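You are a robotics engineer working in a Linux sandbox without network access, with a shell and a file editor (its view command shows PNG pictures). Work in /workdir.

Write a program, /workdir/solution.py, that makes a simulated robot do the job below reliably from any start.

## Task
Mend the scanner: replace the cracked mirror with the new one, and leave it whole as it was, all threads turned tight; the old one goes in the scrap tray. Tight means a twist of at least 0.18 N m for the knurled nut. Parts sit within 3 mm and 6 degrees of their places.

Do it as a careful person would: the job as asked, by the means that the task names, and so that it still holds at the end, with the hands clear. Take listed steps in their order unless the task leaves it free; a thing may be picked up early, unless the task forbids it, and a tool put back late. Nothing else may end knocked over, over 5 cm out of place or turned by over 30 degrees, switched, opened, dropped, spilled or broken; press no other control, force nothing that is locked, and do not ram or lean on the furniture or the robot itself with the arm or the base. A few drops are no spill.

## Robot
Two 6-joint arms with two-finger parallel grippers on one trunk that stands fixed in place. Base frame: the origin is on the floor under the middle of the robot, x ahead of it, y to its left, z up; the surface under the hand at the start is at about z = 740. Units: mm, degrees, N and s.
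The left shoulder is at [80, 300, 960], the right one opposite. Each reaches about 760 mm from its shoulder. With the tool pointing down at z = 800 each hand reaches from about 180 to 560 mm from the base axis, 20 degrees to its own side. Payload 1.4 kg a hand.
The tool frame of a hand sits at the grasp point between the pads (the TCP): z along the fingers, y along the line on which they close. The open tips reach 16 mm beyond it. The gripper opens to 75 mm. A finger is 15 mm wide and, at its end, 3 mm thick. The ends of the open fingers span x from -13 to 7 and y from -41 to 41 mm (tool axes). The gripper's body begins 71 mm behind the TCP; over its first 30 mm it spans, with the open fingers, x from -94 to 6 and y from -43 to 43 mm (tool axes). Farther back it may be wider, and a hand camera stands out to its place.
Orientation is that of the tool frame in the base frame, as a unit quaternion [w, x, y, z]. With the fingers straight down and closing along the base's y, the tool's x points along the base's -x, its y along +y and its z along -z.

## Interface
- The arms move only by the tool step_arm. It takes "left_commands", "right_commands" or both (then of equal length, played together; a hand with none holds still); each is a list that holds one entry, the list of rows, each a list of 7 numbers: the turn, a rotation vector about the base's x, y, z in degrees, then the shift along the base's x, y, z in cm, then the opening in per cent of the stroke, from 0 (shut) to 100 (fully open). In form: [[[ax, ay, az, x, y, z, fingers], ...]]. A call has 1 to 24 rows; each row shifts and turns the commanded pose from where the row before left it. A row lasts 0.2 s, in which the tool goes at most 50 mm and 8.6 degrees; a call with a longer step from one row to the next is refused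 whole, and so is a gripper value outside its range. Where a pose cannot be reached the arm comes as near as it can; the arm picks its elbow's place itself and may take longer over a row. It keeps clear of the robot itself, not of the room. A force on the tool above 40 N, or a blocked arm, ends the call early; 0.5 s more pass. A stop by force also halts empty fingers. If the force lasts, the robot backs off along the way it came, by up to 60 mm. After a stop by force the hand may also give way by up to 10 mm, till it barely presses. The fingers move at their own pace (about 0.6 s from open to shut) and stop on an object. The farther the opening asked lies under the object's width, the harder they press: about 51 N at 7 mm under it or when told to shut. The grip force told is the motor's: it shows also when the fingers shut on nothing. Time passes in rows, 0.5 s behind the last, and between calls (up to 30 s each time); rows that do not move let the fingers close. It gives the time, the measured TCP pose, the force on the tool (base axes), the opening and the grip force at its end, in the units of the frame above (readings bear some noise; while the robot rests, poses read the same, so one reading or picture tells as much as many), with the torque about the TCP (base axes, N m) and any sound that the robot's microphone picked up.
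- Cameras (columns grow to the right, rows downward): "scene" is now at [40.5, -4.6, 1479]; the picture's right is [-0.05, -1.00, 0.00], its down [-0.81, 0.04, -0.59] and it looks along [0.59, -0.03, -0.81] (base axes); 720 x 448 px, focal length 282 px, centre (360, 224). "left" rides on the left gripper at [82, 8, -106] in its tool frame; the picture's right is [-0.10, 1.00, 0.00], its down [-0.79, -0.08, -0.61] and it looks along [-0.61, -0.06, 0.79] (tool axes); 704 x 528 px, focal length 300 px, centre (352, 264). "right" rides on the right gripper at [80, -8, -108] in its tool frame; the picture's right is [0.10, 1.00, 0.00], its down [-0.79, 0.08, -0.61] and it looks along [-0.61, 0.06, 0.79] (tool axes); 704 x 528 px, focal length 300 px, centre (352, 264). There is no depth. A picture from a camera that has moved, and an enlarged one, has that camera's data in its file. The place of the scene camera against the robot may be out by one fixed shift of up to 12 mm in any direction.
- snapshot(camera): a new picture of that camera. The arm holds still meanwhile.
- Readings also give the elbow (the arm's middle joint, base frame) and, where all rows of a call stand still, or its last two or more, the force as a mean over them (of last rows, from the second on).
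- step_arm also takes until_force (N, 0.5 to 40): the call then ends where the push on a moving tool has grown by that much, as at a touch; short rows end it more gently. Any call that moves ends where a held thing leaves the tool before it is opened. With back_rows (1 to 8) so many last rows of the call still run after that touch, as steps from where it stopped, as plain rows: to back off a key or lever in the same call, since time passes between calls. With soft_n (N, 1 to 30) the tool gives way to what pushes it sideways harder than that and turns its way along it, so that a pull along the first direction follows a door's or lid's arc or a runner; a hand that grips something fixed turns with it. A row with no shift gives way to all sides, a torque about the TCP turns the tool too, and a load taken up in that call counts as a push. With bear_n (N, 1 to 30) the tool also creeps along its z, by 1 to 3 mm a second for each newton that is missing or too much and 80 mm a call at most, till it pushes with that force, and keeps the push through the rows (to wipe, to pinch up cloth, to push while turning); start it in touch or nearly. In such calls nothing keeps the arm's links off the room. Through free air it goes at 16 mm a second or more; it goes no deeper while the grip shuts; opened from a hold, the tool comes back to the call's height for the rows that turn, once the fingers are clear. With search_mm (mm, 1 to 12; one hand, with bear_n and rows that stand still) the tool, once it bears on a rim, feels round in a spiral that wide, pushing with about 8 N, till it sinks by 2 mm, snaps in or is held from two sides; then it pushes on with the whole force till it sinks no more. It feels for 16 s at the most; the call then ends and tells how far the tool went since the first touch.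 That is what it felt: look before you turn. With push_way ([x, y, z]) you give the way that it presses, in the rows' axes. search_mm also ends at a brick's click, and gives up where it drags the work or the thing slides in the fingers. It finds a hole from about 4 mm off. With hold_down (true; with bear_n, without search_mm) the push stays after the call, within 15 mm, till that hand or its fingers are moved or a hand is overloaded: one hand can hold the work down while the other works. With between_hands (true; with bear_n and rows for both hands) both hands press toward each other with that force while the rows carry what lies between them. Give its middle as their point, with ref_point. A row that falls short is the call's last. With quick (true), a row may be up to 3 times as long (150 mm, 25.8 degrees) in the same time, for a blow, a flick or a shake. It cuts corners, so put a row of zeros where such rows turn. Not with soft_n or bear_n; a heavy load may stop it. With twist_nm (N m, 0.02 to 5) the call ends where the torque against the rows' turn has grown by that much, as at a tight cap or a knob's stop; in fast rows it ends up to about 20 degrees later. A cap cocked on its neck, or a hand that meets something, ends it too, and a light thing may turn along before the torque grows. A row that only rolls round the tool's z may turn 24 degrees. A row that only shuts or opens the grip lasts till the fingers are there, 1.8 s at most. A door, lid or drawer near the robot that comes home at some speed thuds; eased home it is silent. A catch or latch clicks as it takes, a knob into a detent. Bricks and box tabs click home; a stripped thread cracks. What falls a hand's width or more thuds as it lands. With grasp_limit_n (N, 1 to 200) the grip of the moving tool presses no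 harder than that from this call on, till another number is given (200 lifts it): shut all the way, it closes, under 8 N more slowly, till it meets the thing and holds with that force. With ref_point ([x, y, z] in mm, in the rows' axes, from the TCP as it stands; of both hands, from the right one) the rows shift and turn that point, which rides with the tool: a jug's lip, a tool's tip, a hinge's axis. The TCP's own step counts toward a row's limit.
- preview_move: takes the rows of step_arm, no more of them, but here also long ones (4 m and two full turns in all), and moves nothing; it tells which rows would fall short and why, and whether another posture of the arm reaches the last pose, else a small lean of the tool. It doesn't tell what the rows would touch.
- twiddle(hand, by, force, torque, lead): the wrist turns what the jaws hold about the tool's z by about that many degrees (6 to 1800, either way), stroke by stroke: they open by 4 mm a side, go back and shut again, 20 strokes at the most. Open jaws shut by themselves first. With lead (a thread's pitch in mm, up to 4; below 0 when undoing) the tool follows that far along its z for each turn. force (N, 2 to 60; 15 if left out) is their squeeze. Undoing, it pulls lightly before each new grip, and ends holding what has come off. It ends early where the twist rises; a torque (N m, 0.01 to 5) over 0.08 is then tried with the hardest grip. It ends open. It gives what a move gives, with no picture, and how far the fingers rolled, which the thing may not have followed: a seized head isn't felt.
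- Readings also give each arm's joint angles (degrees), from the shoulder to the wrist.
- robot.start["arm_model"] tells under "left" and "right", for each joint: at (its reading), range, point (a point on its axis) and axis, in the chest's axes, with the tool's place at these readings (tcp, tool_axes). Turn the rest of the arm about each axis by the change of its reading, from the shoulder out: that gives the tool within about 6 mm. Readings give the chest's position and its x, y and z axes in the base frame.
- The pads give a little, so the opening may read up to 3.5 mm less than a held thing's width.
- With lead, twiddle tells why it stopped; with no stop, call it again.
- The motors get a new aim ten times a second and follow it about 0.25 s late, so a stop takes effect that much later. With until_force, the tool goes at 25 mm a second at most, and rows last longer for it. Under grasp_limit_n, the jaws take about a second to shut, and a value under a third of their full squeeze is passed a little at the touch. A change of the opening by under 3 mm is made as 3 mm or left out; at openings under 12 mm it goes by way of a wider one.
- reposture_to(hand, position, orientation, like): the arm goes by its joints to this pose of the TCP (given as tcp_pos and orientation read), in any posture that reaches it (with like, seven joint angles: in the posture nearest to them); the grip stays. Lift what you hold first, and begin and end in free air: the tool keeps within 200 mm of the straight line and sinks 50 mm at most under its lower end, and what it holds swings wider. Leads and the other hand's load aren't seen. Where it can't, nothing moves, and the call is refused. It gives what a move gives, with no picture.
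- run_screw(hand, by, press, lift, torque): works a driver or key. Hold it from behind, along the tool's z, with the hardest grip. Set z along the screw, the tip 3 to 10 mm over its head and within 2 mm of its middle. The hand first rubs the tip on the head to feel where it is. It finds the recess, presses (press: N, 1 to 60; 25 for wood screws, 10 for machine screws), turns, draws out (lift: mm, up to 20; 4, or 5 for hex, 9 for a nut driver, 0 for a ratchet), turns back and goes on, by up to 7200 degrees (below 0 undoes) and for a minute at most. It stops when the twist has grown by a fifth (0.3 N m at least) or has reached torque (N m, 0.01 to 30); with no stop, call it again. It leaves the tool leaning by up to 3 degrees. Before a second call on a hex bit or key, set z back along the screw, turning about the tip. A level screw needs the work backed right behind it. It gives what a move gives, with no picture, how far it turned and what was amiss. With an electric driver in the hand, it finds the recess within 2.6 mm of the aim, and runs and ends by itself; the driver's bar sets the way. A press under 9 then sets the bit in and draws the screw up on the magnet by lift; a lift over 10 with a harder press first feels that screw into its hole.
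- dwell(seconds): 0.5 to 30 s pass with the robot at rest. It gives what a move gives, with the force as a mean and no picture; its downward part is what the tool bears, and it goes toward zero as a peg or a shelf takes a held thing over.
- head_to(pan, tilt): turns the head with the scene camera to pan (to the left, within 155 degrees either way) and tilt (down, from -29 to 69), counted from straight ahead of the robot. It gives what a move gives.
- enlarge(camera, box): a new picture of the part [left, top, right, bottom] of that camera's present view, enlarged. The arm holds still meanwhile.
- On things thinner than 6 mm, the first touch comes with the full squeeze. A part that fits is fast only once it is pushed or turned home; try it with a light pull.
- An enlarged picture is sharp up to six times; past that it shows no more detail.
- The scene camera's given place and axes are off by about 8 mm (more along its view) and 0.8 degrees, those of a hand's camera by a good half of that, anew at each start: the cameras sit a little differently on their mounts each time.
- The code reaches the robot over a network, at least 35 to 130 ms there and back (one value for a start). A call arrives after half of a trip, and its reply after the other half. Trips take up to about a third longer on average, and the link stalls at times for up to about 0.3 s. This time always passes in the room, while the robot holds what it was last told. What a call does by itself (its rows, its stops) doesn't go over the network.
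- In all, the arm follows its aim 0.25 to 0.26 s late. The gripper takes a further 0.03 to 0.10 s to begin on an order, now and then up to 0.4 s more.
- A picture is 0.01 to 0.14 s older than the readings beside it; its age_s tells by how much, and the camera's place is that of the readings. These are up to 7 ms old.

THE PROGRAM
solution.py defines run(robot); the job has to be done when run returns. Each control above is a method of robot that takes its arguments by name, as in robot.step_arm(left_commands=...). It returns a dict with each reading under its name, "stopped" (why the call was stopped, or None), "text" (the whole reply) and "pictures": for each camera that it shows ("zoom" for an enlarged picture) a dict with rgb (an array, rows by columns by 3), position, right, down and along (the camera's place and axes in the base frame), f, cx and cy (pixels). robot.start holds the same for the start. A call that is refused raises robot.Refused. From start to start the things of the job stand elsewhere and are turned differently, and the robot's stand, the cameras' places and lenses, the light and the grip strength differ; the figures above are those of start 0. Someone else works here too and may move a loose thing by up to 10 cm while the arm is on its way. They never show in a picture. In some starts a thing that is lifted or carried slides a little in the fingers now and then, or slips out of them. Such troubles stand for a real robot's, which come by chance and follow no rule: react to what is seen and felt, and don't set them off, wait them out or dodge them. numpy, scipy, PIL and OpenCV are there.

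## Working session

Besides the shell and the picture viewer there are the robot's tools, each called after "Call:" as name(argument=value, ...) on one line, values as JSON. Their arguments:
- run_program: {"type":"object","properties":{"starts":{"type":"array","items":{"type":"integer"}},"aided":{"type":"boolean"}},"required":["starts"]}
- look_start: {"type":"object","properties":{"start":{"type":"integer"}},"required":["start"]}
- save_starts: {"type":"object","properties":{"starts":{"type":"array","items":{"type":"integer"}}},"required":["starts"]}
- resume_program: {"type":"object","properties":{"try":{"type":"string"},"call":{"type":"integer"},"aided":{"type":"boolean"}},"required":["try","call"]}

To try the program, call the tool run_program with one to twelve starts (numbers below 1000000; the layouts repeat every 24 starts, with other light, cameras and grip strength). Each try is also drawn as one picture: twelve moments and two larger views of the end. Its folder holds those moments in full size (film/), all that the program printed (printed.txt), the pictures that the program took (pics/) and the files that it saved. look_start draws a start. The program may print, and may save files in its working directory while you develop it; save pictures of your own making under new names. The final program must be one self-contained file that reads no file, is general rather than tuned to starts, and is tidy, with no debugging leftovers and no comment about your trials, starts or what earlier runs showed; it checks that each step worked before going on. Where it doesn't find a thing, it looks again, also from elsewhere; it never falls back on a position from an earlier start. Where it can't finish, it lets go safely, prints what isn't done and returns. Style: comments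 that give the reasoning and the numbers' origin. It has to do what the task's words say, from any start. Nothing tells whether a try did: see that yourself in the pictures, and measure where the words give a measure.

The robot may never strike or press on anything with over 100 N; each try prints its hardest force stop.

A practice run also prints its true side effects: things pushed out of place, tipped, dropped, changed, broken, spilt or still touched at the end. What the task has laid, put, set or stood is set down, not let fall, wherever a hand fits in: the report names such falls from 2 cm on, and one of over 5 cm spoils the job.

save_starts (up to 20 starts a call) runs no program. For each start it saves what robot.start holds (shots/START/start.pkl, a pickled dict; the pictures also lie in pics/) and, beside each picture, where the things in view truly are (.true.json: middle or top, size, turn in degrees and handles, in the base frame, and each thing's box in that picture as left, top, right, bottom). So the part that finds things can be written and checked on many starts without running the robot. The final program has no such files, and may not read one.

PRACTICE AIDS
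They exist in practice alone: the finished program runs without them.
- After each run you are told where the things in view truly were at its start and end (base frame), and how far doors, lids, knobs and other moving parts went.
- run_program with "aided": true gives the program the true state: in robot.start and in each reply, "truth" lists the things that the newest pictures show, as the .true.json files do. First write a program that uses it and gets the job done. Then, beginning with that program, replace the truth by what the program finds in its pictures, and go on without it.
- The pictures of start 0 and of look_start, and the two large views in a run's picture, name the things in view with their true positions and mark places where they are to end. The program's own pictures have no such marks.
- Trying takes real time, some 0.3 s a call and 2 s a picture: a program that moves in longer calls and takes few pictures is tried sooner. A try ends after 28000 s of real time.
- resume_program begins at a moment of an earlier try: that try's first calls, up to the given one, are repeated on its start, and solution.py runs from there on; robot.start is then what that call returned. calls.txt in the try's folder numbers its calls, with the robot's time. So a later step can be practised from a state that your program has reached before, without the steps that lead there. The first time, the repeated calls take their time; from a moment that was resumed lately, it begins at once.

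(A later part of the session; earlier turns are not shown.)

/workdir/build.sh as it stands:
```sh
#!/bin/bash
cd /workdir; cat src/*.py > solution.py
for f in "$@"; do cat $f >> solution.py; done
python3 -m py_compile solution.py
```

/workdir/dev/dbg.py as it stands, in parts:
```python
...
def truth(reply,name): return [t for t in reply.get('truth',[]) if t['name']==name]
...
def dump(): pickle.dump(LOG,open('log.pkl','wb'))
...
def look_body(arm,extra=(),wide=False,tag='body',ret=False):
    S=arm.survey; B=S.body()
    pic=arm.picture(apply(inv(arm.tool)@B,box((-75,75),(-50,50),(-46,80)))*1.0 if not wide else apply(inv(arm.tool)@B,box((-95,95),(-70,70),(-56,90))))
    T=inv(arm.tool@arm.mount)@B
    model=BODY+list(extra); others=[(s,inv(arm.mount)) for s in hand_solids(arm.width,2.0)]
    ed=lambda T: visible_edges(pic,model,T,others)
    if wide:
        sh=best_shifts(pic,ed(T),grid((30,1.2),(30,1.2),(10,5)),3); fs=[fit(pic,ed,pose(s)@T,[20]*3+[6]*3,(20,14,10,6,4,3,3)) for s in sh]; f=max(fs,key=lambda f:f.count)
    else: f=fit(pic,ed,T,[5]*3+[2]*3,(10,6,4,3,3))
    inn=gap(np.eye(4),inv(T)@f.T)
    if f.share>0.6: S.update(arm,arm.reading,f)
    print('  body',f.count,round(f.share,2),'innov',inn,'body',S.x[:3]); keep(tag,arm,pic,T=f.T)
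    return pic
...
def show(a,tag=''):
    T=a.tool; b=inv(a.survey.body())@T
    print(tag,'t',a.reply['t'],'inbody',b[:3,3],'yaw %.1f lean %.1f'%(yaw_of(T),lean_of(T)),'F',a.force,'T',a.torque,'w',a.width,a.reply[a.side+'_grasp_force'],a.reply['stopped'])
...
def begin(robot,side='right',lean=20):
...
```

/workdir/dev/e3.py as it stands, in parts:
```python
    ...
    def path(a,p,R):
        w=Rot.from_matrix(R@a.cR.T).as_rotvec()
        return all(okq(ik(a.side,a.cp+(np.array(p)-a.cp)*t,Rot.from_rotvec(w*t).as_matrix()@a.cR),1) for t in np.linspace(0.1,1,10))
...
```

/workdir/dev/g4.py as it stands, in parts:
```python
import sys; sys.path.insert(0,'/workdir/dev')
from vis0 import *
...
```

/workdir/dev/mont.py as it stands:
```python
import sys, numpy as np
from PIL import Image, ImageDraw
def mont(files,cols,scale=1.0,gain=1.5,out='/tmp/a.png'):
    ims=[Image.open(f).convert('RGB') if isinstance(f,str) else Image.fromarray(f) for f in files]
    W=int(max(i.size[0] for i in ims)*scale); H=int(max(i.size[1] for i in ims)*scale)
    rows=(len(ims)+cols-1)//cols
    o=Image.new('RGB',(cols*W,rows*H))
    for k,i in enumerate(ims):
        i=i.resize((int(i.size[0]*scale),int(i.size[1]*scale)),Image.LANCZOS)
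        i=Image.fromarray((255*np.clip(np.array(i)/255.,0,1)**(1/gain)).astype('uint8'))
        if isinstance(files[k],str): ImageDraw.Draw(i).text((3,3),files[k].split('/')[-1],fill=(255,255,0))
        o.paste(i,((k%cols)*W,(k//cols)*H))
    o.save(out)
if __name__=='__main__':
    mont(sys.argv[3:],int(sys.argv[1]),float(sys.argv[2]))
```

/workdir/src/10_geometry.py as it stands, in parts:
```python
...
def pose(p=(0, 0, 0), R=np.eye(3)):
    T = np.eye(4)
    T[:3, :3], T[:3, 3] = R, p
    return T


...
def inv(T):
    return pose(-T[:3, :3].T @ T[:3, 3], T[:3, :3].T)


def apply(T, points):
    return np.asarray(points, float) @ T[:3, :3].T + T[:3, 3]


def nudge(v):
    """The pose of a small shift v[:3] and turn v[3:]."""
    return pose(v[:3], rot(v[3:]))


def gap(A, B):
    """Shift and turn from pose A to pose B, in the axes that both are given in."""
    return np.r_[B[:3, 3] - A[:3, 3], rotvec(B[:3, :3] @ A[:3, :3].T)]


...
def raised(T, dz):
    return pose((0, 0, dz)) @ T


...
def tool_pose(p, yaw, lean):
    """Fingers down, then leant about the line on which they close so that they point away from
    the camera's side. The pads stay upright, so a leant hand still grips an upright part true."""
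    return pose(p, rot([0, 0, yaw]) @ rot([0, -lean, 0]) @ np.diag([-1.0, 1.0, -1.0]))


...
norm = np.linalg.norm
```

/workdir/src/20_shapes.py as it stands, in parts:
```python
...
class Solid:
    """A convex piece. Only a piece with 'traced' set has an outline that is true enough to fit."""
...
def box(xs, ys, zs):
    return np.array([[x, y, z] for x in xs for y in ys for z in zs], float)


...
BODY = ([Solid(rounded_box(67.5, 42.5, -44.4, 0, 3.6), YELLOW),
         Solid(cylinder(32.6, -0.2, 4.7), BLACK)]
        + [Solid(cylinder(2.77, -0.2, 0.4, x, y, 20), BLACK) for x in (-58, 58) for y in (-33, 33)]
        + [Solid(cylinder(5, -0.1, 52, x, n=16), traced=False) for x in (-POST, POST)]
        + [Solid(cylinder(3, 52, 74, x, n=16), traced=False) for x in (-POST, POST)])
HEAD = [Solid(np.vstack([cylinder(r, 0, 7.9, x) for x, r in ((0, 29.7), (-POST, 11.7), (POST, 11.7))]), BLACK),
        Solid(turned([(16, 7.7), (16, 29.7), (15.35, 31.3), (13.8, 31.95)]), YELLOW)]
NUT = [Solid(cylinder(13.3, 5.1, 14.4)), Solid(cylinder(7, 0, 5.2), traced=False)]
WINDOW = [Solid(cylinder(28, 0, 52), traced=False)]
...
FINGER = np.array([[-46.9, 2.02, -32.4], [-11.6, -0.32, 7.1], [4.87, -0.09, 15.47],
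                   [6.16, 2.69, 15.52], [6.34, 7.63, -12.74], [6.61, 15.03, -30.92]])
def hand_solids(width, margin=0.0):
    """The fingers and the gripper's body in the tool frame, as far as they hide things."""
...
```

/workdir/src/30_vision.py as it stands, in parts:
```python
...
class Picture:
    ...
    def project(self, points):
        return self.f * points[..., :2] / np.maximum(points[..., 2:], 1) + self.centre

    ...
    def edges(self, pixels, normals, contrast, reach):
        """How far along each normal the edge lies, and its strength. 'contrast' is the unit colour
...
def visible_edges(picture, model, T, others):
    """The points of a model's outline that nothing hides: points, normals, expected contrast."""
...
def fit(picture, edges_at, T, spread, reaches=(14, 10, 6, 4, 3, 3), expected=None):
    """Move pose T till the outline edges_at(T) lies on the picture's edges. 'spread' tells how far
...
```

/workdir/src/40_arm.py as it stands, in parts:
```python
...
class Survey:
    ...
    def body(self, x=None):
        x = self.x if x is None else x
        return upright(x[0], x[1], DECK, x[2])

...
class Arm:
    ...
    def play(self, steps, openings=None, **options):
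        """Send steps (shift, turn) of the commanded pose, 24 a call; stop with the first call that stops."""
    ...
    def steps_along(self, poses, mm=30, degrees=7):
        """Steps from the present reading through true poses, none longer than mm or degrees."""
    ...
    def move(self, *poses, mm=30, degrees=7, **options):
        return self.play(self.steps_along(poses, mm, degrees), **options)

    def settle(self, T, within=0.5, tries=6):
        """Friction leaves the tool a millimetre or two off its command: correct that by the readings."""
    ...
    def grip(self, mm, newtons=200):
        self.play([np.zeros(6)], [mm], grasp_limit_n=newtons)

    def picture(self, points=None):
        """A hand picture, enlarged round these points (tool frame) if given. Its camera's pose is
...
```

Call:
run_program(starts=[9], aided=true)

```text
start 9: the program ran to its end; ended at 58 s after 22 calls; force stops 0; side effects: scan nut is still touched; picture: runs/007_start9/film.png
truly, at the start (base frame, mm): scanner body middle [382.0, -205.0, 800.0], turned -58.0 degrees; mirror middle [575.0, -216.0, 764.0], turned 86.0 degrees; light shield middle [382.0, -205.0, 795.0], turned -58.0 degrees; scanner window middle [382.0, -205.0, 812.0], turned -58.0 degrees; laser head middle [382.0, -205.0, 854.0], turned -58.0 degrees; knurled nut middle [355.0, -161.0, 854.0], turned -58.0 degrees; knurled nut middle [410.0, -249.0, 854.0], turned -58.0 degrees; cracked mirror middle [382.0, -205.0, 810.0], turned -58.0 degrees; scan scrap top [478.0, -16.0, 744.0], turned -112.0 degrees; scrap tray middle [478.0, -16.0, 755.0], turned -112.0 degrees
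truly, at the end (base frame, mm): scanner body middle [382.0, -205.0, 800.0], turned -58.0 degrees; mirror middle [575.0, -216.0, 764.0], turned 86.0 degrees; light shield middle [382.0, -205.0, 795.0], turned -58.0 degrees; scanner window middle [382.0, -205.0, 812.0], turned -58.0 degrees; laser head middle [382.0, -205.0, 854.0], turned -58.0 degrees; knurled nut middle [355.0, -160.0, 854.0], turned -58.0 degrees; knurled nut middle [410.0, -249.0, 854.0], turned 40.0 degrees; scan scrap top [478.0, -16.0, 744.0], turned -112.0 degrees; scrap tray middle [478.0, -16.0, 755.0], turned -112.0 degrees; leaflet middle [727.0, -115.0, 873.0], turned -94.0 degrees; steel parts dish middle [730.0, -540.0, 761.0], turned -71.0 degrees
calib 0.9545454545454546 [-3.51  5.3  -1.34 -0.51 -0.11  0.18]
  body 294 0.99 innov [ 5.91 -5.98 -2.21 -2.67 -1.25  0.59] body [ 389.56 -199.6   -56.99]
  body 327 0.98 innov [-1.16  0.99  0.36  0.19  0.16  0.19] body [ 390.06 -199.56  -57.76]
  body 300 0.76 innov [ 1.2   1.22  0.01  1.86 -0.1  -0.42] body [ 385.83 -202.46  -56.46]
real 10 cpu 1
  body 247 0.58 innov [0.61 1.3  0.18 1.79 0.45 0.28] body [ 385.83 -202.46  -56.46]
  body 377 0.96 innov [ 0.03 -1.88 -0.11 -1.01  0.38  0.2 ] body [ 386.93 -202.52  -56.48]
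over t 18.1 inbody [51.59  0.26 90.13] yaw 8.5 lean 0.7 F [-0.1  0.6  1.4] T [ 0.    0.01 -0.06] w 42.0 0.0 None
at t 24.5 inbody [51.82 -0.02 77.55] yaw 8.6 lean 0.0 F [ 0.9 -0.3  0.5] T [ 0.    0.02 -0.01] w 42.0 0.1 None
real 20 cpu 1
tw t 57.6 inbody [47.22  3.23 77.85] yaw 133.6 lean 0.6 F [ 1.9 -1.5 -0.3] T [0.16 0.05 0.04] w 26.1 15.6 the arm has no room for the strokes
fingers rolled: -103.0 | strokes: 5 | stopped: the arm has no room for the strokes real 58 cpu 1
[([355.0, -160.0, 854.0], -58.0, 0), ([410.0, -249.0, 854.0], 40.0, 0), ([382.0, -205.0, 800.0], -58.0)] real 59 cpu 2
```

```bash
cd /workdir; d=$(ls -d runs/* | tail -1); cut -c1-300 $d/printed.txt | head -20
```

```text
calib 0.9545454545454546 [-3.51  5.3  -1.34 -0.51 -0.11  0.18]
  body 294 0.99 innov [ 5.91 -5.98 -2.21 -2.67 -1.25  0.59] body [ 389.56 -199.6   -56.99]
  body 327 0.98 innov [-1.16  0.99  0.36  0.19  0.16  0.19] body [ 390.06 -199.56  -57.76]
  body 300 0.76 innov [ 1.2   1.22  0.01  1.86 -0.1  -0.42] body [ 385.83 -202.46  -56.46]
real 10 cpu 1
  body 247 0.58 innov [0.61 1.3  0.18 1.79 0.45 0.28] body [ 385.83 -202.46  -56.46]
  body 377 0.96 innov [ 0.03 -1.88 -0.11 -1.01  0.38  0.2 ] body [ 386.93 -202.52  -56.48]
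over t 18.1 inbody [51.59  0.26 90.13] yaw 8.5 lean 0.7 F [-0.1  0.6  1.4] T [ 0.    0.01 -0.06] w 42.0 0.0 None
at t 24.5 inbody [51.82 -0.02 77.55] yaw 8.6 lean 0.0 F [ 0.9 -0.3  0.5] T [ 0.    0.02 -0.01] w 42.0 0.1 None
real 20 cpu 1
tw t 57.6 inbody [47.22  3.23 77.85] yaw 133.6 lean 0.6 F [ 1.9 -1.5 -0.3] T [0.16 0.05 0.04] w 26.1 15.6 the arm has no room for the strokes
fingers rolled: -103.0 | strokes: 5 | stopped: the arm has no room for the strokes real 58 cpu 1
[([355.0, -160.0, 854.0], -58.0, 0), ([410.0, -249.0, 854.0], 40.0, 0), ([382.0, -205.0, 800.0], -58.0)] real 59 cpu 2
```

```bash
cd /workdir; cat > dev/off.py <<'E'
import sys,glob,pickle,time
for f in sorted(glob.glob('/workdir/src/*.py')): exec(compile(open(f).read(),f,'exec'))
sys.path.insert(0,'/workdir/dev')
from mont import mont
np.set_printoptions(precision=2, suppress=True, linewidth=200)
def placed(model,T): return [Solid(apply(T,s.points),s.colour,s.traced) for s in model]
def topic(l):
    T=l['told']; p=Picture(dict(rgb=l['rgb'],f=l['f'],cx=l['centre'][0]+.5,cy=l['centre'][1]+.5,right=T[:3,0],down=T[:3,1],along=T[:3,2],position=T[:3,3])); p.raw=l['rgb']; return p
def draw(pic,edges,gain=1.4,im=None):
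    if im is None: im=np.ascontiguousarray((255*(pic.raw/255.)**(1/gain)).astype('uint8'))
    pts,n,c=edges
    if len(pts)==0: return im
    uv=pic.project(pts); off,st=pic.edges(uv,n,c,3)
    for u,g in zip(uv,(abs(off)<1.5)&(st>2.5)): cv2.circle(im,tuple(np.round(u*16).astype(int)),18,(0,255,0) if g else (255,0,0),-1,cv2.LINE_AA,4)
    return im
def load(d): return pickle.load(open(f'/workdir/runs/{d}/log.pkl','rb'))
E
python3 - <<'E'
exec(open('/workdir/dev/off.py').read())
L=load('007_start9')
full=placed(HEAD,pose((0,0,52)))+placed(NUT,pose((52,0,60)))+placed(NUT,pose((-52,0,60)))+placed(WINDOW,pose((0,0,.1)))
ims=[]
for l in L[2:4]:
    p=topic(l); oth=[(s,inv(l['mount'])) for s in hand_solids(l['width'],2.0)]
    ims.append(draw(p,visible_edges(p,BODY+full,l['T'],oth)))
mont(ims,2,1.2,1)
E
```

```text
(no output)
```

View /tmp/a.png

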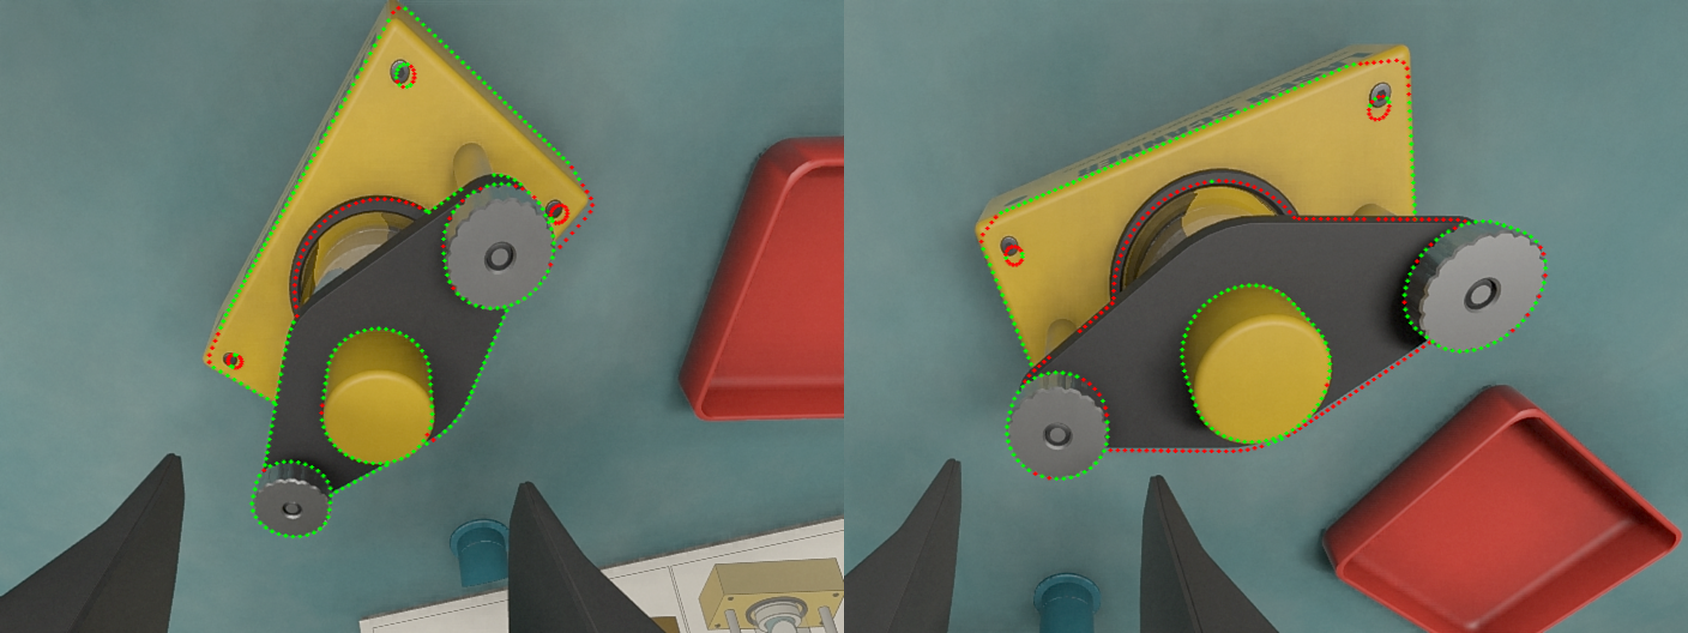

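```bash
cd /workdir
cat >> src/30_vision.py <<'E'

def body_edges(picture, model, T, others):
    """As visible_edges, without the foot of a side that is seen at under 22 degrees: such a side
    mirrors the table, and its outline vanishes."""
    points, normals, contrast = visible_edges(picture, model, T, others)
    local = apply(inv(T), points)
    to_camera = inv(T)[:3, 3] - local
    facing = to_camera[:, :2] * np.sign(local[:, :2]) * (abs(local[:, :2]) > (63.5, 38.5))
    keep = (local[:, 2] > -5) | (facing.max(1) > np.sin(np.radians(22)) * norm(to_camera, axis=1))
    return points[keep], normals[keep], contrast[keep]

E
sed -i 's/ed=lambda T: visible_edges(pic,model,T,others)/ed=lambda T: body_edges(pic,model,T,others)/' dev/dbg.py
python3 - <<'E'
exec(open('/workdir/dev/off.py').read())
L=load('007_start9')
full=placed(HEAD,pose((0,0,52)))+placed(NUT,pose((52,0,60)))+placed(NUT,pose((-52,0,60)))+placed(WINDOW,pose((0,0,.1)))
rng=np.random.default_rng(0)
for l in L[:5]:
    p=topic(l); oth=[(s,inv(l['mount'])) for s in hand_solids(l['width'],2.0)]
    out=[]; t=time.time()
    for k in range(6):
        f=fit(p,lambda T:body_edges(p,BODY+full,T,oth),l['T']@nudge(rng.normal(size=6)*[1.5,1.5,1.5,1,1,1]),[5]*3+[2]*3,(14,10,6,4,3,3)); out.append((f.count,round(float(f.share),2)))
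    print(out,time.time()-t)
E
cat > dev/e6.py <<'E'
def nuts(r): return [(t['centre'],t['yaw'],t['tilt']) for t in truth(r,'knurled nut')][1:]+[(t['centre'][:2],t['yaw']) for t in truth(r,'scanner body')]
def run(robot):
    t0=time.time()
    lean=15
    S,a,az,full=begin(robot,'right',20)
    n=apply(S.body(),[52,0,60]); az=np.degrees(np.arctan2(*(n-a.base)[1::-1]))
    def G(yaw,dz=0):
        n=apply(S.body(),[52,0,60]); T=tool_pose(n,az+yaw,lean); low=apply(T,FINGER)[:,2].min()
        return raised(T,n[2]+2.5-low+dz)
    def extras(h): return placed(HEAD,pose((0,0,52)))+placed(NUT,pose((52,0,60+h)))+placed(NUT,pose((-52,0,60)))+placed(WINDOW,pose((0,0,.1)))
    a.grip(42); A=90; h=0
    a.move(G(-A,40)); look_body(a,full)
    a.move(G(-A,12),mm=10); a.settle(G(-A,12)); look_body(a,full); show(a,'over')
    a.move(G(-A),mm=4); a.settle(G(-A)); show(a,'at')
    for k in range(31):
        deg=8.2 if k<2 or k>20 else 16.4
        ys=np.linspace(-A,A,int(round(2*A/deg))+1)
        st=a.steps_along([G(y,h+(y+A)/360) for y in ys[1:]],60,25)
        if deg<9: a.play([np.zeros(6)]*2+st,[22.5]*(2+len(st)))
        else: a.play([np.zeros(6)]*2+st,[22.5]*(2+len(st)),quick=True)
        h+=2*A/360
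        e=gap(G(A,h),a.tool); print(k,'end',e,'F',a.force,'T',a.torque[2],a.width,a.reply['right_grasp_force'],a.reply['stopped'],a.reply['t'])
        st=a.steps_along([G(y,h) for y in np.linspace(A,-A,9)[1:]],80,25)
        a.play([np.zeros(6)]*2+st,[38]*(2+len(st)),quick=True); e=gap(G(-A,h),a.tool)
        if k%4==3 or k>20:
            look_body(a,extras(h)); print('  ',nuts(robot.snapshot(camera='right')),'real %.0f'%(time.time()-t0))
            if k>20: keep('nut',a,a.picture(box((-25,25),(-25,25),(-10,40))))
        a.settle(G(-A,h),0.8,3)
    dump()
E
./build.sh dev/dbg.py dev/e6.py
```

```text
[(265, 0.99), (265, 0.99), (265, 0.99), (265, 0.99), (265, 0.99), (265, 0.99)] 0.3554830551147461
[(271, 0.97), (271, 0.97), (271, 0.97), (271, 0.97), (271, 0.97), (271, 0.97)] 0.38668179512023926
[(293, 0.97), (294, 0.98), (293, 0.97), (293, 0.97), (293, 0.97), (294, 0.98)] 0.398329496383667
[(333, 0.93), (335, 0.94), (334, 0.94), (335, 0.94), (332, 0.93), (334, 0.94)] 0.40637946128845215
[(316, 0.95), (317, 0.95), (316, 0.95), (314, 0.95), (314, 0.95), (316, 0.95)] 0.39991021156311035
```

Call:
run_program(starts=[9], aided=true)

```text
start 9: the program ran to its end; ended at 287 s after 153 calls; force stops 0; side effects: none; picture: runs/008_start9/film.png
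truly, at the start (base frame, mm): scanner body middle [382.0, -205.0, 800.0], turned -58.0 degrees; mirror middle [575.0, -216.0, 764.0], turned 86.0 degrees; light shield middle [382.0, -205.0, 795.0], turned -58.0 degrees; scanner window middle [382.0, -205.0, 812.0], turned -58.0 degrees; laser head middle [382.0, -205.0, 854.0], turned -58.0 degrees; knurled nut middle [355.0, -161.0, 854.0], turned -58.0 degrees; knurled nut middle [410.0, -249.0, 854.0], turned -58.0 degrees; cracked mirror middle [382.0, -205.0, 810.0], turned -58.0 degrees; scan scrap top [478.0, -16.0, 744.0], turned -112.0 degrees; scrap tray middle [478.0, -16.0, 755.0], turned -112.0 degrees
truly, at the end (base frame, mm): scanner body middle [382.0, -205.0, 800.0], turned -58.0 degrees; mirror middle [575.0, -216.0, 764.0], turned 86.0 degrees; light shield middle [382.0, -205.0, 795.0], turned -58.0 degrees; scanner window middle [382.0, -205.0, 812.0], turned -58.0 degrees; laser head middle [382.0, -205.0, 854.0], turned -58.0 degrees; knurled nut middle [355.0, -161.0, 854.0], turned -58.0 degrees; knurled nut middle [410.0, -249.0, 860.0], turned 111.0 degrees; scan scrap top [478.0, -16.0, 744.0], turned -112.0 degrees; scrap tray middle [478.0, -16.0, 755.0], turned -112.0 degrees; leaflet middle [727.0, -115.0, 873.0], turned -94.0 degrees
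92.9
  body 254 0.79 innov [ 0.04 -0.03 -0.18 -0.09 -0.1   0.1 ] body [ 389.83 -200.37  -57.95]
   [([410.0, -249.0, 860.0], -69.0, 0), ([382.0, -205.0], -58.0)] real 204
22 end [ 0.06 -0.04  0.31 -0.04 -0.12 -0.17] F [-4.7  0.4  0. ] T -0.05 25.3 22.8 None 202.7
  body 261 0.81 innov [ 0.15 -0.1   0.16 -0.02 -0.04  0.04] body [ 389.84 -200.36  -57.95]
   [([410.0, -249.0, 860.0], 111.0, 0), ([382.0, -205.0], -58.0)] real 218
23 end [ 0.34 -0.   -0.23 -0.43 -0.19 -0.43] F [-5.2 -0.5  0.4] T -0.04 25.3 23.6 None 213.9
  body 264 0.82 innov [ 0.38  0.23 -0.17 -0.    0.04 -0.12] body [ 389.88 -200.37  -57.96]
   [([410.0, -249.0, 860.0], -70.0, 0), ([382.0, -205.0], -58.0)] real 232
24 end [-0.35 -1.23  0.81 -0.2  -0.28 -0.28] F [-5.2  0.4 -0.5] T -0.11 25.5 23.8 None 223.9
  body 259 0.8 innov [-0.05 -0.41  0.4   0.05 -0.01  0.01] body [ 389.85 -200.38  -57.96]
   [([409.0, -249.0, 860.0], 110.0, 0), ([382.0, -205.0], -58.0)] real 246
25 end [-0.12  0.03  0.47 -0.28 -0.2  -0.27] F [-5.8 -1.  -0.4] T -0.07 25.5 22.7 None 232.8
  body 255 0.79 innov [-0.28 -0.1  -0.27 -0.   -0.05  0.13] body [ 389.78 -200.38  -57.96]
   [([409.0, -249.0, 860.0], -71.0, 0), ([382.0, -205.0], -58.0)] real 259
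26 end [-0.01 -0.28  0.01 -0.19 -0.25 -0.44] F [-4.4 -1.1  0.3] T -0.04 25.5 23.6 None 241.6
  body 251 0.79 innov [-0.03  0.28  0.02 -0.01 -0.05  0.06] body [ 389.79 -200.38  -57.95]
   [([410.0, -249.0, 860.0], 109.0, 0), ([382.0, -205.0], -58.0)] real 274
27 end [ 0.56 -0.38 -0.12 -0.51 -0.29 -0.37] F [-0.6  0.5  1.8] T -0.03 25.3 23.3 None 250.3
  body 255 0.79 innov [-0.21  0.17 -0.09  0.02 -0.02  0.12] body [ 389.79 -200.37  -57.95]
   [([410.0, -249.0, 860.0], -70.0, 0), ([382.0, -205.0], -58.0)] real 287
28 end [ 0.17 -0.41 -0.22 -0.29 -0.09  0.07] F [-0.2 -0.2 -0.3] T -0.04 25.3 23.8 None 261.6
  body 257 0.8 innov [ 0.07 -0.17  0.2   0.02  0.04 -0.17] body [ 389.77 -200.38  -57.95]
   [([409.0, -249.0, 860.0], 110.0, 0), ([382.0, -205.0], -58.0)] real 303
29 end [ 0.03  1.46  1.07 -0.36 -0.08 -0.5 ] F [-0.6 -0.2 -0.6] T -0.04 25.3 23.5 None 270.5
  body 260 0.81 innov [ 0.25  0.06  0.03 -0.04  0.02 -0.08] body [ 389.77 -200.39  -57.95]
   [([410.0, -249.0, 860.0], -70.0, 0), ([382.0, -205.0], -58.0)] real 316
30 end [-0.05  1.04 -0.22 -0.13 -0.02 -0.24] F [-5.  -0.5  0.4] T -0.06 25.2 23.6 None 280.4
  body 257 0.81 innov [-0.51 -0.04 -0.1  -0.03  0.02  0.11] body [ 389.79 -200.38  -57.96]
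   [([410.0, -249.0, 860.0], 111.0, 0), ([382.0, -205.0], -58.0)] real 332
```

```bash
cd /workdir; d=$(ls -d runs/* | tail -1); cut -c1-130 $d/printed.txt | head -58
```

```text
calib 0.9454545454545454 [-3.51  5.29 -1.31 -0.52 -0.11  0.19]
  body 267 0.99 innov [ 6.38 -6.09 -2.28 -2.78 -1.27  0.54] body [ 390.15 -199.64  -57.03]
  body 273 0.98 innov [-1.65  0.59  0.18  0.19  0.19  0.17] body [ 389.89 -199.77  -57.83]
  body 295 0.97 innov [ 0.92 -0.54  0.3  -0.04  0.12 -0.28] body [ 390.16 -200.33  -58.06]
  body 251 0.89 innov [ 0.76  0.22 -0.24 -0.18  0.01 -0.04] body [ 389.88 -200.54  -57.94]
  body 281 0.89 innov [-0.59 -0.06 -0.21 -0.11  0.06  0.02] body [ 389.71 -200.48  -57.95]
over t 23.2 inbody [53.13 -0.45 91.23] yaw -81.3 lean 15.4 F [-1.6  0.8  1.1] T [-0.03  0.    0.  ] w 42.0 0.1 None
at t 31.9 inbody [51.7   1.09 79.93] yaw -81.1 lean 15.0 F [-3.8  0.  -0.2] T [-0.06 -0.07 -0.03] w 42.0 0.2 None
0 end [-0.48  1.2  -0.43  0.11 -0.21 -0.4 ] F [-5.8 -0.7  0.4] T -0.05 25.5 21.6 None 37.7
1 end [ 0.05  0.27 -0.14  0.25 -0.02 -0.54] F [-5.8 -0.2 -0.9] T -0.04 25.3 22.9 None 48.3
2 end [ 0.06 -0.05 -0.61  0.43 -0.18 -0.47] F [-6.6 -0.6 -1.5] T -0.11 25.3 23.4 None 54.5
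3 end [ 0.25 -0.24  0.14  0.16  0.05 -0.53] F [1.  2.  2.8] T -0.1 25.3 23.6 None 60.7
  body 305 0.92 innov [-0.12 -0.11 -0.08 -0.09 -0.04  0.04] body [ 389.75 -200.41  -57.93]
   [([410.0, -249.0, 856.0], -67.0, 0), ([382.0, -205.0], -58.0)] real 64
4 end [-0.03  0.85  0.13  0.25  0.25 -0.25] F [-7.2 -0.1 -0.8] T -0.08 25.3 23.5 None 68.7
5 end [ 0.16  0.37 -0.16 -0.05 -0.08 -0.38] F [-2.8  0.1  0. ] T -0.07 25.3 23.7 None 74.9
6 end [ 0.16  0.45  0.07  0.2  -0.12 -0.54] F [-3.5 -0.2  0.1] T -0.1 25.3 23.4 None 82.3
7 end [ 0.57  0.55 -0.49  0.15  0.33 -0.33] F [-3.2  0.1  1.6] T -0.07 25.3 23.1 None 89.8
  body 298 0.91 innov [ 0.85 -0.02  0.34  0.02 -0.01 -0.05] body [ 389.71 -200.48  -57.94]
   [([410.0, -249.0, 858.0], -68.0, 0), ([382.0, -205.0], -58.0)] real 94
8 end [ 0.06  0.6  -0.11  0.38  0.4  -0.07] F [-4.8  0.3  0.9] T -0.07 25.3 23.1 None 99.9
9 end [ 0.57 -0.02  0.27  0.51 -0.13 -0.3 ] F [5.3 2.6 2. ] T -0.11 25.3 23.0 None 106.2
10 end [ 0.28 -0.34  0.2   0.69 -0.27 -0.39] F [3.8 0.6 2.4] T 0.04 25.3 23.0 None 112.5
11 end [-0.55  1.2  -0.41  0.6  -0.22 -0.15] F [-5.6 -0.9 -0.3] T -0.1 25.3 23.1 None 120.0
  body 295 0.9 innov [-0.87 -0.02 -0.26 -0.13  0.04  0.08] body [ 389.93 -200.42  -57.96]
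   [([410.0, -249.0, 860.0], -68.0, 0), ([382.0, -205.0], -58.0)] real 125
12 end [ 0.25 -0.51 -0.32  0.37 -0.31 -0.34] F [-2.3  1.  -0.8] T -0.05 25.3 22.9 None 127.8
13 end [-0.17 -0.28  0.8   0.02 -0.04 -0.15] F [3.3 1.  0.8] T -0.03 25.3 23.3 None 134.0
14 end [ 0.13 -0.38 -0.2   0.02 -0.04 -0.15] F [-0.8 -0.4  0.7] T -0.1 25.3 23.4 None 141.6
15 end [ 0.34  0.21  0.05  0.36 -0.17 -0.17] F [4.7 0.3 2.4] T -0.07 25.3 22.7 None 147.8
  body 274 0.84 innov [-0.47  0.33  0.08 -0.01 -0.02 -0.  ] body [ 389.86 -200.41  -57.96]
   [([410.0, -249.0, 860.0], -66.0, 0), ([382.0, -205.0], -58.0)] real 154
16 end [ 0.03 -1.25  0.95  0.35 -0.15 -0.33] F [-2.  -0.5  0.3] T -0.06 25.3 23.0 None 156.7
17 end [ 0.39  0.31  0.83  0.04 -0.19 -0.17] F [-5.8 -0.9  0.3] T -0.06 25.3 23.7 None 162.8
18 end [ 0.09  0.31 -0.21  0.15 -0.55 -0.46] F [3.4 0.8 2.4] T -0.07 25.3 23.4 None 169.3
19 end [ 0.48 -0.08  0.41 -0.12 -0.15 -0.57] F [ 0.9  0.  -0.3] T -0.03 25.3 23.2 None 175.4
  body 255 0.79 innov [-0.48  0.09  0.14 -0.03 -0.06  0.23] body [ 389.84 -200.39  -57.96]
   [([410.0, -249.0, 860.0], -68.0, 0), ([382.0, -205.0], -58.0)] real 183
20 end [ 0.26  0.58  0.02  0.11 -0.07 -0.41] F [ 3.6 -0.2 -0.6] T 0.01 25.3 23.6 None 183.2
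21 end [-0.45  0.89 -0.22  0.15 -0.57 -0.31] F [-3.6 -0.9  1.4] T -0.03 25.3 23.2 None 192.9
  body 254 0.79 innov [ 0.04 -0.03 -0.18 -0.09 -0.1   0.1 ] body [ 389.83 -200.37  -57.95]
   [([410.0, -249.0, 860.0], -69.0, 0), ([382.0, -205.0], -58.0)] real 204
22 end [ 0.06 -0.04  0.31 -0.04 -0.12 -0.17] F [-4.7  0.4  0. ] T -0.05 25.3 22.8 None 202.7
  body 261 0.81 innov [ 0.15 -0.1   0.16 -0.02 -0.04  0.04] body [ 389.84 -200.36  -57.95]
   [([410.0, -249.0, 860.0], 111.0, 0), ([382.0, -205.0], -58.0)] real 218
23 end [ 0.34 -0.   -0.23 -0.43 -0.19 -0.43] F [-5.2 -0.5  0.4] T -0.04 25.3 23.6 None 213.9
  body 264 0.82 innov [ 0.38  0.23 -0.17 -0.    0.04 -0.12] body [ 389.88 -200.37  -57.96]
   [([410.0, -249.0, 860.0], -70.0, 0), ([382.0, -205.0], -58.0)] real 232
24 end [-0.35 -1.23  0.81 -0.2  -0.28 -0.28] F [-5.2  0.4 -0.5] T -0.11 25.5 23.8 None 223.9
  body 259 0.8 innov [-0.05 -0.41  0.4   0.05 -0.01  0.01] body [ 389.85 -200.38  -57.96]
   [([409.0, -249.0, 860.0], 110.0, 0), ([382.0, -205.0], -58.0)] real 246
25 end [-0.12  0.03  0.47 -0.28 -0.2  -0.27] F [-5.8 -1.  -0.4] T -0.07 25.5 22.7 None 232.8
  body 255 0.79 innov [-0.28 -0.1  -0.27 -0.   -0.05  0.13] body [ 389.78 -200.38  -57.96]
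   [([409.0, -249.0, 860.0], -71.0, 0), ([382.0, -205.0], -58.0)] real 259
26 end [-0.01 -0.28  0.01 -0.19 -0.25 -0.44] F [-4.4 -1.1  0.3] T -0.04 25.5 23.6 None 241.6
  body 251 0.79 innov [-0.03  0.28  0.02 -0.01 -0.05  0.06] body [ 389.79 -200.38  -57.95]
   [([410.0, -249.0, 860.0], 109.0, 0), ([382.0, -205.0], -58.0)] real 274
27 end [ 0.56 -0.38 -0.12 -0.51 -0.29 -0.37] F [-0.6  0.5  1.8] T -0.03 25.3 23.3 None 250.3
```

```bash
cd /workdir && cat build.sh && wc -l src/*.py dev/*.py && cat src/10_geometry.py src/20_shapes.py
```

```text
#!/bin/bash
cd /workdir; cat src/*.py > solution.py
for f in "$@"; do cat $f >> solution.py; done
python3 -m py_compile solution.py
   93 src/10_geometry.py
   71 src/20_shapes.py
  175 src/30_vision.py
  216 src/40_arm.py
   43 dev/base0.py
   42 dev/dbg.py
   16 dev/e1.py
   18 dev/e2.py
   31 dev/e3.py
   23 dev/e4.py
   19 dev/e5.py
   29 dev/e6.py
   63 dev/g1.py
   65 dev/g2.py
   36 dev/g3.py
   33 dev/g4.py
    6 dev/g5.py
   29 dev/g6.py
   15 dev/mont.py
   16 dev/off.py
  105 dev/vis0.py
 1144 total
"""Mend the laser scanner: take it apart, swap the mirror and build it up again.

Units are mm, degrees, N and N m. A pose is a 4x4 matrix. The "world" is the base frame as the
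hand cameras measure it, with the scanner's body as the landmark.
"""
import cv2
import numpy as np
from scipy.spatial import ConvexHull
from scipy.spatial.transform import Rotation


class Trouble(Exception):
    """A step that can't be done."""


# ---------------------------------------------------------------- poses

def rot(vector):
    return Rotation.from_rotvec(np.radians(vector)).as_matrix()


def rotvec(T):
    return np.degrees(Rotation.from_matrix(T[:3, :3]).as_rotvec())


def pose(p=(0, 0, 0), R=np.eye(3)):
    T = np.eye(4)
    T[:3, :3], T[:3, 3] = R, p
    return T


def upright(x, y, z, yaw=0.0):
    return pose((x, y, z), rot([0, 0, yaw]))


def inv(T):
    return pose(-T[:3, :3].T @ T[:3, 3], T[:3, :3].T)


def apply(T, points):
    return np.asarray(points, float) @ T[:3, :3].T + T[:3, 3]


def nudge(v):
    """The pose of a small shift v[:3] and turn v[3:]."""
    return pose(v[:3], rot(v[3:]))


def gap(A, B):
    """Shift and turn from pose A to pose B, in the axes that both are given in."""
    return np.r_[B[:3, 3] - A[:3, 3], rotvec(B[:3, :3] @ A[:3, :3].T)]


def moved(T, v):
    """The inverse of gap: T shifted by v[:3] and turned by v[3:] about its own origin."""
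    return pose(T[:3, 3] + v[:3], rot(v[3:]) @ T[:3, :3])


def raised(T, dz):
    return pose((0, 0, dz)) @ T


def about(point, vector):
    """A turn about an axis through a point."""
    R = rot(vector)
    return pose(point - R @ point, R)


def wrap(angle):
    return (angle + 180) % 360 - 180


def yaw_of(T):
    """Turn about the vertical, read off the y axis, which a lean of the hand leaves level."""
    return np.degrees(np.arctan2(-T[0, 1], T[1, 1]))


def tilt_of(T):
    return np.degrees(np.arccos(np.clip(T[2, 2], -1, 1)))


def tool_pose(p, yaw, lean):
    """Fingers down, then leant about the line on which they close so that they point away from
    the camera's side. The pads stay upright, so a leant hand still grips an upright part true."""
    return pose(p, rot([0, 0, yaw]) @ rot([0, -lean, 0]) @ np.diag([-1.0, 1.0, -1.0]))


def lean_of(T):
    return np.degrees(np.arctan2(-T[2, 0], -T[2, 2]))


norm = np.linalg.norm


# ---------------------------------------------------------------- shapes

# Typical colours. Only the direction of the difference across an edge is used, so the light may vary.
YELLOW, BLACK, TEAL = (170, 135, 30), (35, 35, 35), (78, 108, 107)
BLUE, RED, ANY = (15, 62, 80), (150, 35, 30), (np.nan,) * 3
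TABLE, DECK = 740.0, 786.0   # heights of the table and of the body's top
POST = 52.0                  # the posts' distance from the spindle


class Solid:
    """A convex piece. Only a piece with 'traced' set has an outline that is true enough to fit."""

    def __init__(self, points, colour=ANY, traced=True):
        hull = ConvexHull(points)
        self.points = np.asarray(points, float)[hull.vertices]
        self.planes = np.unique(hull.equations.round(4), axis=0)
        self.colour, self.traced = colour, traced
        self.middle = (self.points.min(0) + self.points.max(0)) / 2
        self.radius = norm(self.points - self.middle, axis=1).max()


def turned(profile, x=0.0, y=0.0, n=40):
    """Points of a body of revolution from (radius, height) pairs."""
    a = np.arange(n) * 2 * np.pi / n
    return np.vstack([np.c_[x + r * np.cos(a), y + r * np.sin(a), np.full(n, z)] for r, z in profile])


def cylinder(r, z0, z1, x=0.0, y=0.0, n=40):
    return turned([(r, z0), (r, z1)], x, y, n)


def box(xs, ys, zs):
    return np.array([[x, y, z] for x in xs for y in ys for z in zs], float)


def rounded_box(hx, hy, z0, z1, r):
    a = np.radians([0, 30, 60, 90])
    ball = np.array([[np.cos(e) * np.cos(t), np.cos(e) * np.sin(t), np.sin(e)] for e in a for t in a]) * r
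    half = np.array([hx, hy, (z1 - z0) / 2]) - r
    return np.vstack([(half + ball) * s for s in box(*[(-1, 1)] * 3)]) + [0, 0, (z0 + z1) / 2]


# The sizes were measured in many pictures of the parts. The body's origin is the middle of its
# top, every other part's is the middle of its foot.
BODY = ([Solid(rounded_box(67.5, 42.5, -44.4, 0, 3.6), YELLOW),
         Solid(cylinder(32.6, -0.2, 4.7), BLACK)]
        + [Solid(cylinder(2.77, -0.2, 0.4, x, y, 20), BLACK) for x in (-58, 58) for y in (-33, 33)]
        + [Solid(cylinder(5, -0.1, 52, x, n=16), traced=False) for x in (-POST, POST)]
        + [Solid(cylinder(3, 52, 74, x, n=16), traced=False) for x in (-POST, POST)])
HEAD = [Solid(np.vstack([cylinder(r, 0, 7.9, x) for x, r in ((0, 29.7), (-POST, 11.7), (POST, 11.7))]), BLACK),
        Solid(turned([(16, 7.7), (16, 29.7), (15.35, 31.3), (13.8, 31.95)]), YELLOW)]
NUT = [Solid(cylinder(13.3, 5.1, 14.4)), Solid(cylinder(7, 0, 5.2), traced=False)]
WINDOW = [Solid(cylinder(28, 0, 52), traced=False)]
SHIELD = [Solid(cylinder(23.5, 0, 18))]

# A finger's outline in the tool frame, y counted from its pad: back edge, end, tip, outer edge.
FINGER = np.array([[-46.9, 2.02, -32.4], [-11.6, -0.32, 7.1], [4.87, -0.09, 15.47],
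                   [6.16, 2.69, 15.52], [6.34, 7.63, -12.74], [6.61, 15.03, -30.92]])


def hand_solids(width, margin=0.0):
    """The fingers and the gripper's body in the tool frame, as far as they hide things."""
    m = margin
    tip = [[5 + m, -m, 16 + m], [6.5 + m, 3 + m, 16 + m], [-12 - m, -m, 7.5 + m], [-12 - m, 3.5 + m, 7.5 + m],
           [6.5 + m, -m, -13], [6.5 + m, 8 + m, -13], [-30 - m, -m, -13], [-30 - m, 8 + m, -13]]
    root = tip[4:] + [[x, y, -71] for x in (7 + m, -84 - m) for y in (-m, 32 + m)]
    solids = [Solid((np.array(piece) + [0, width / 2, 0]) * [1, s, 1], BLACK, False)
              for piece in (tip, root) for s in (-1, 1)]
    return solids + [Solid(box((-94, 8 + m), (-60, 60), (-100, -60 + m)), BLACK, False)]
```

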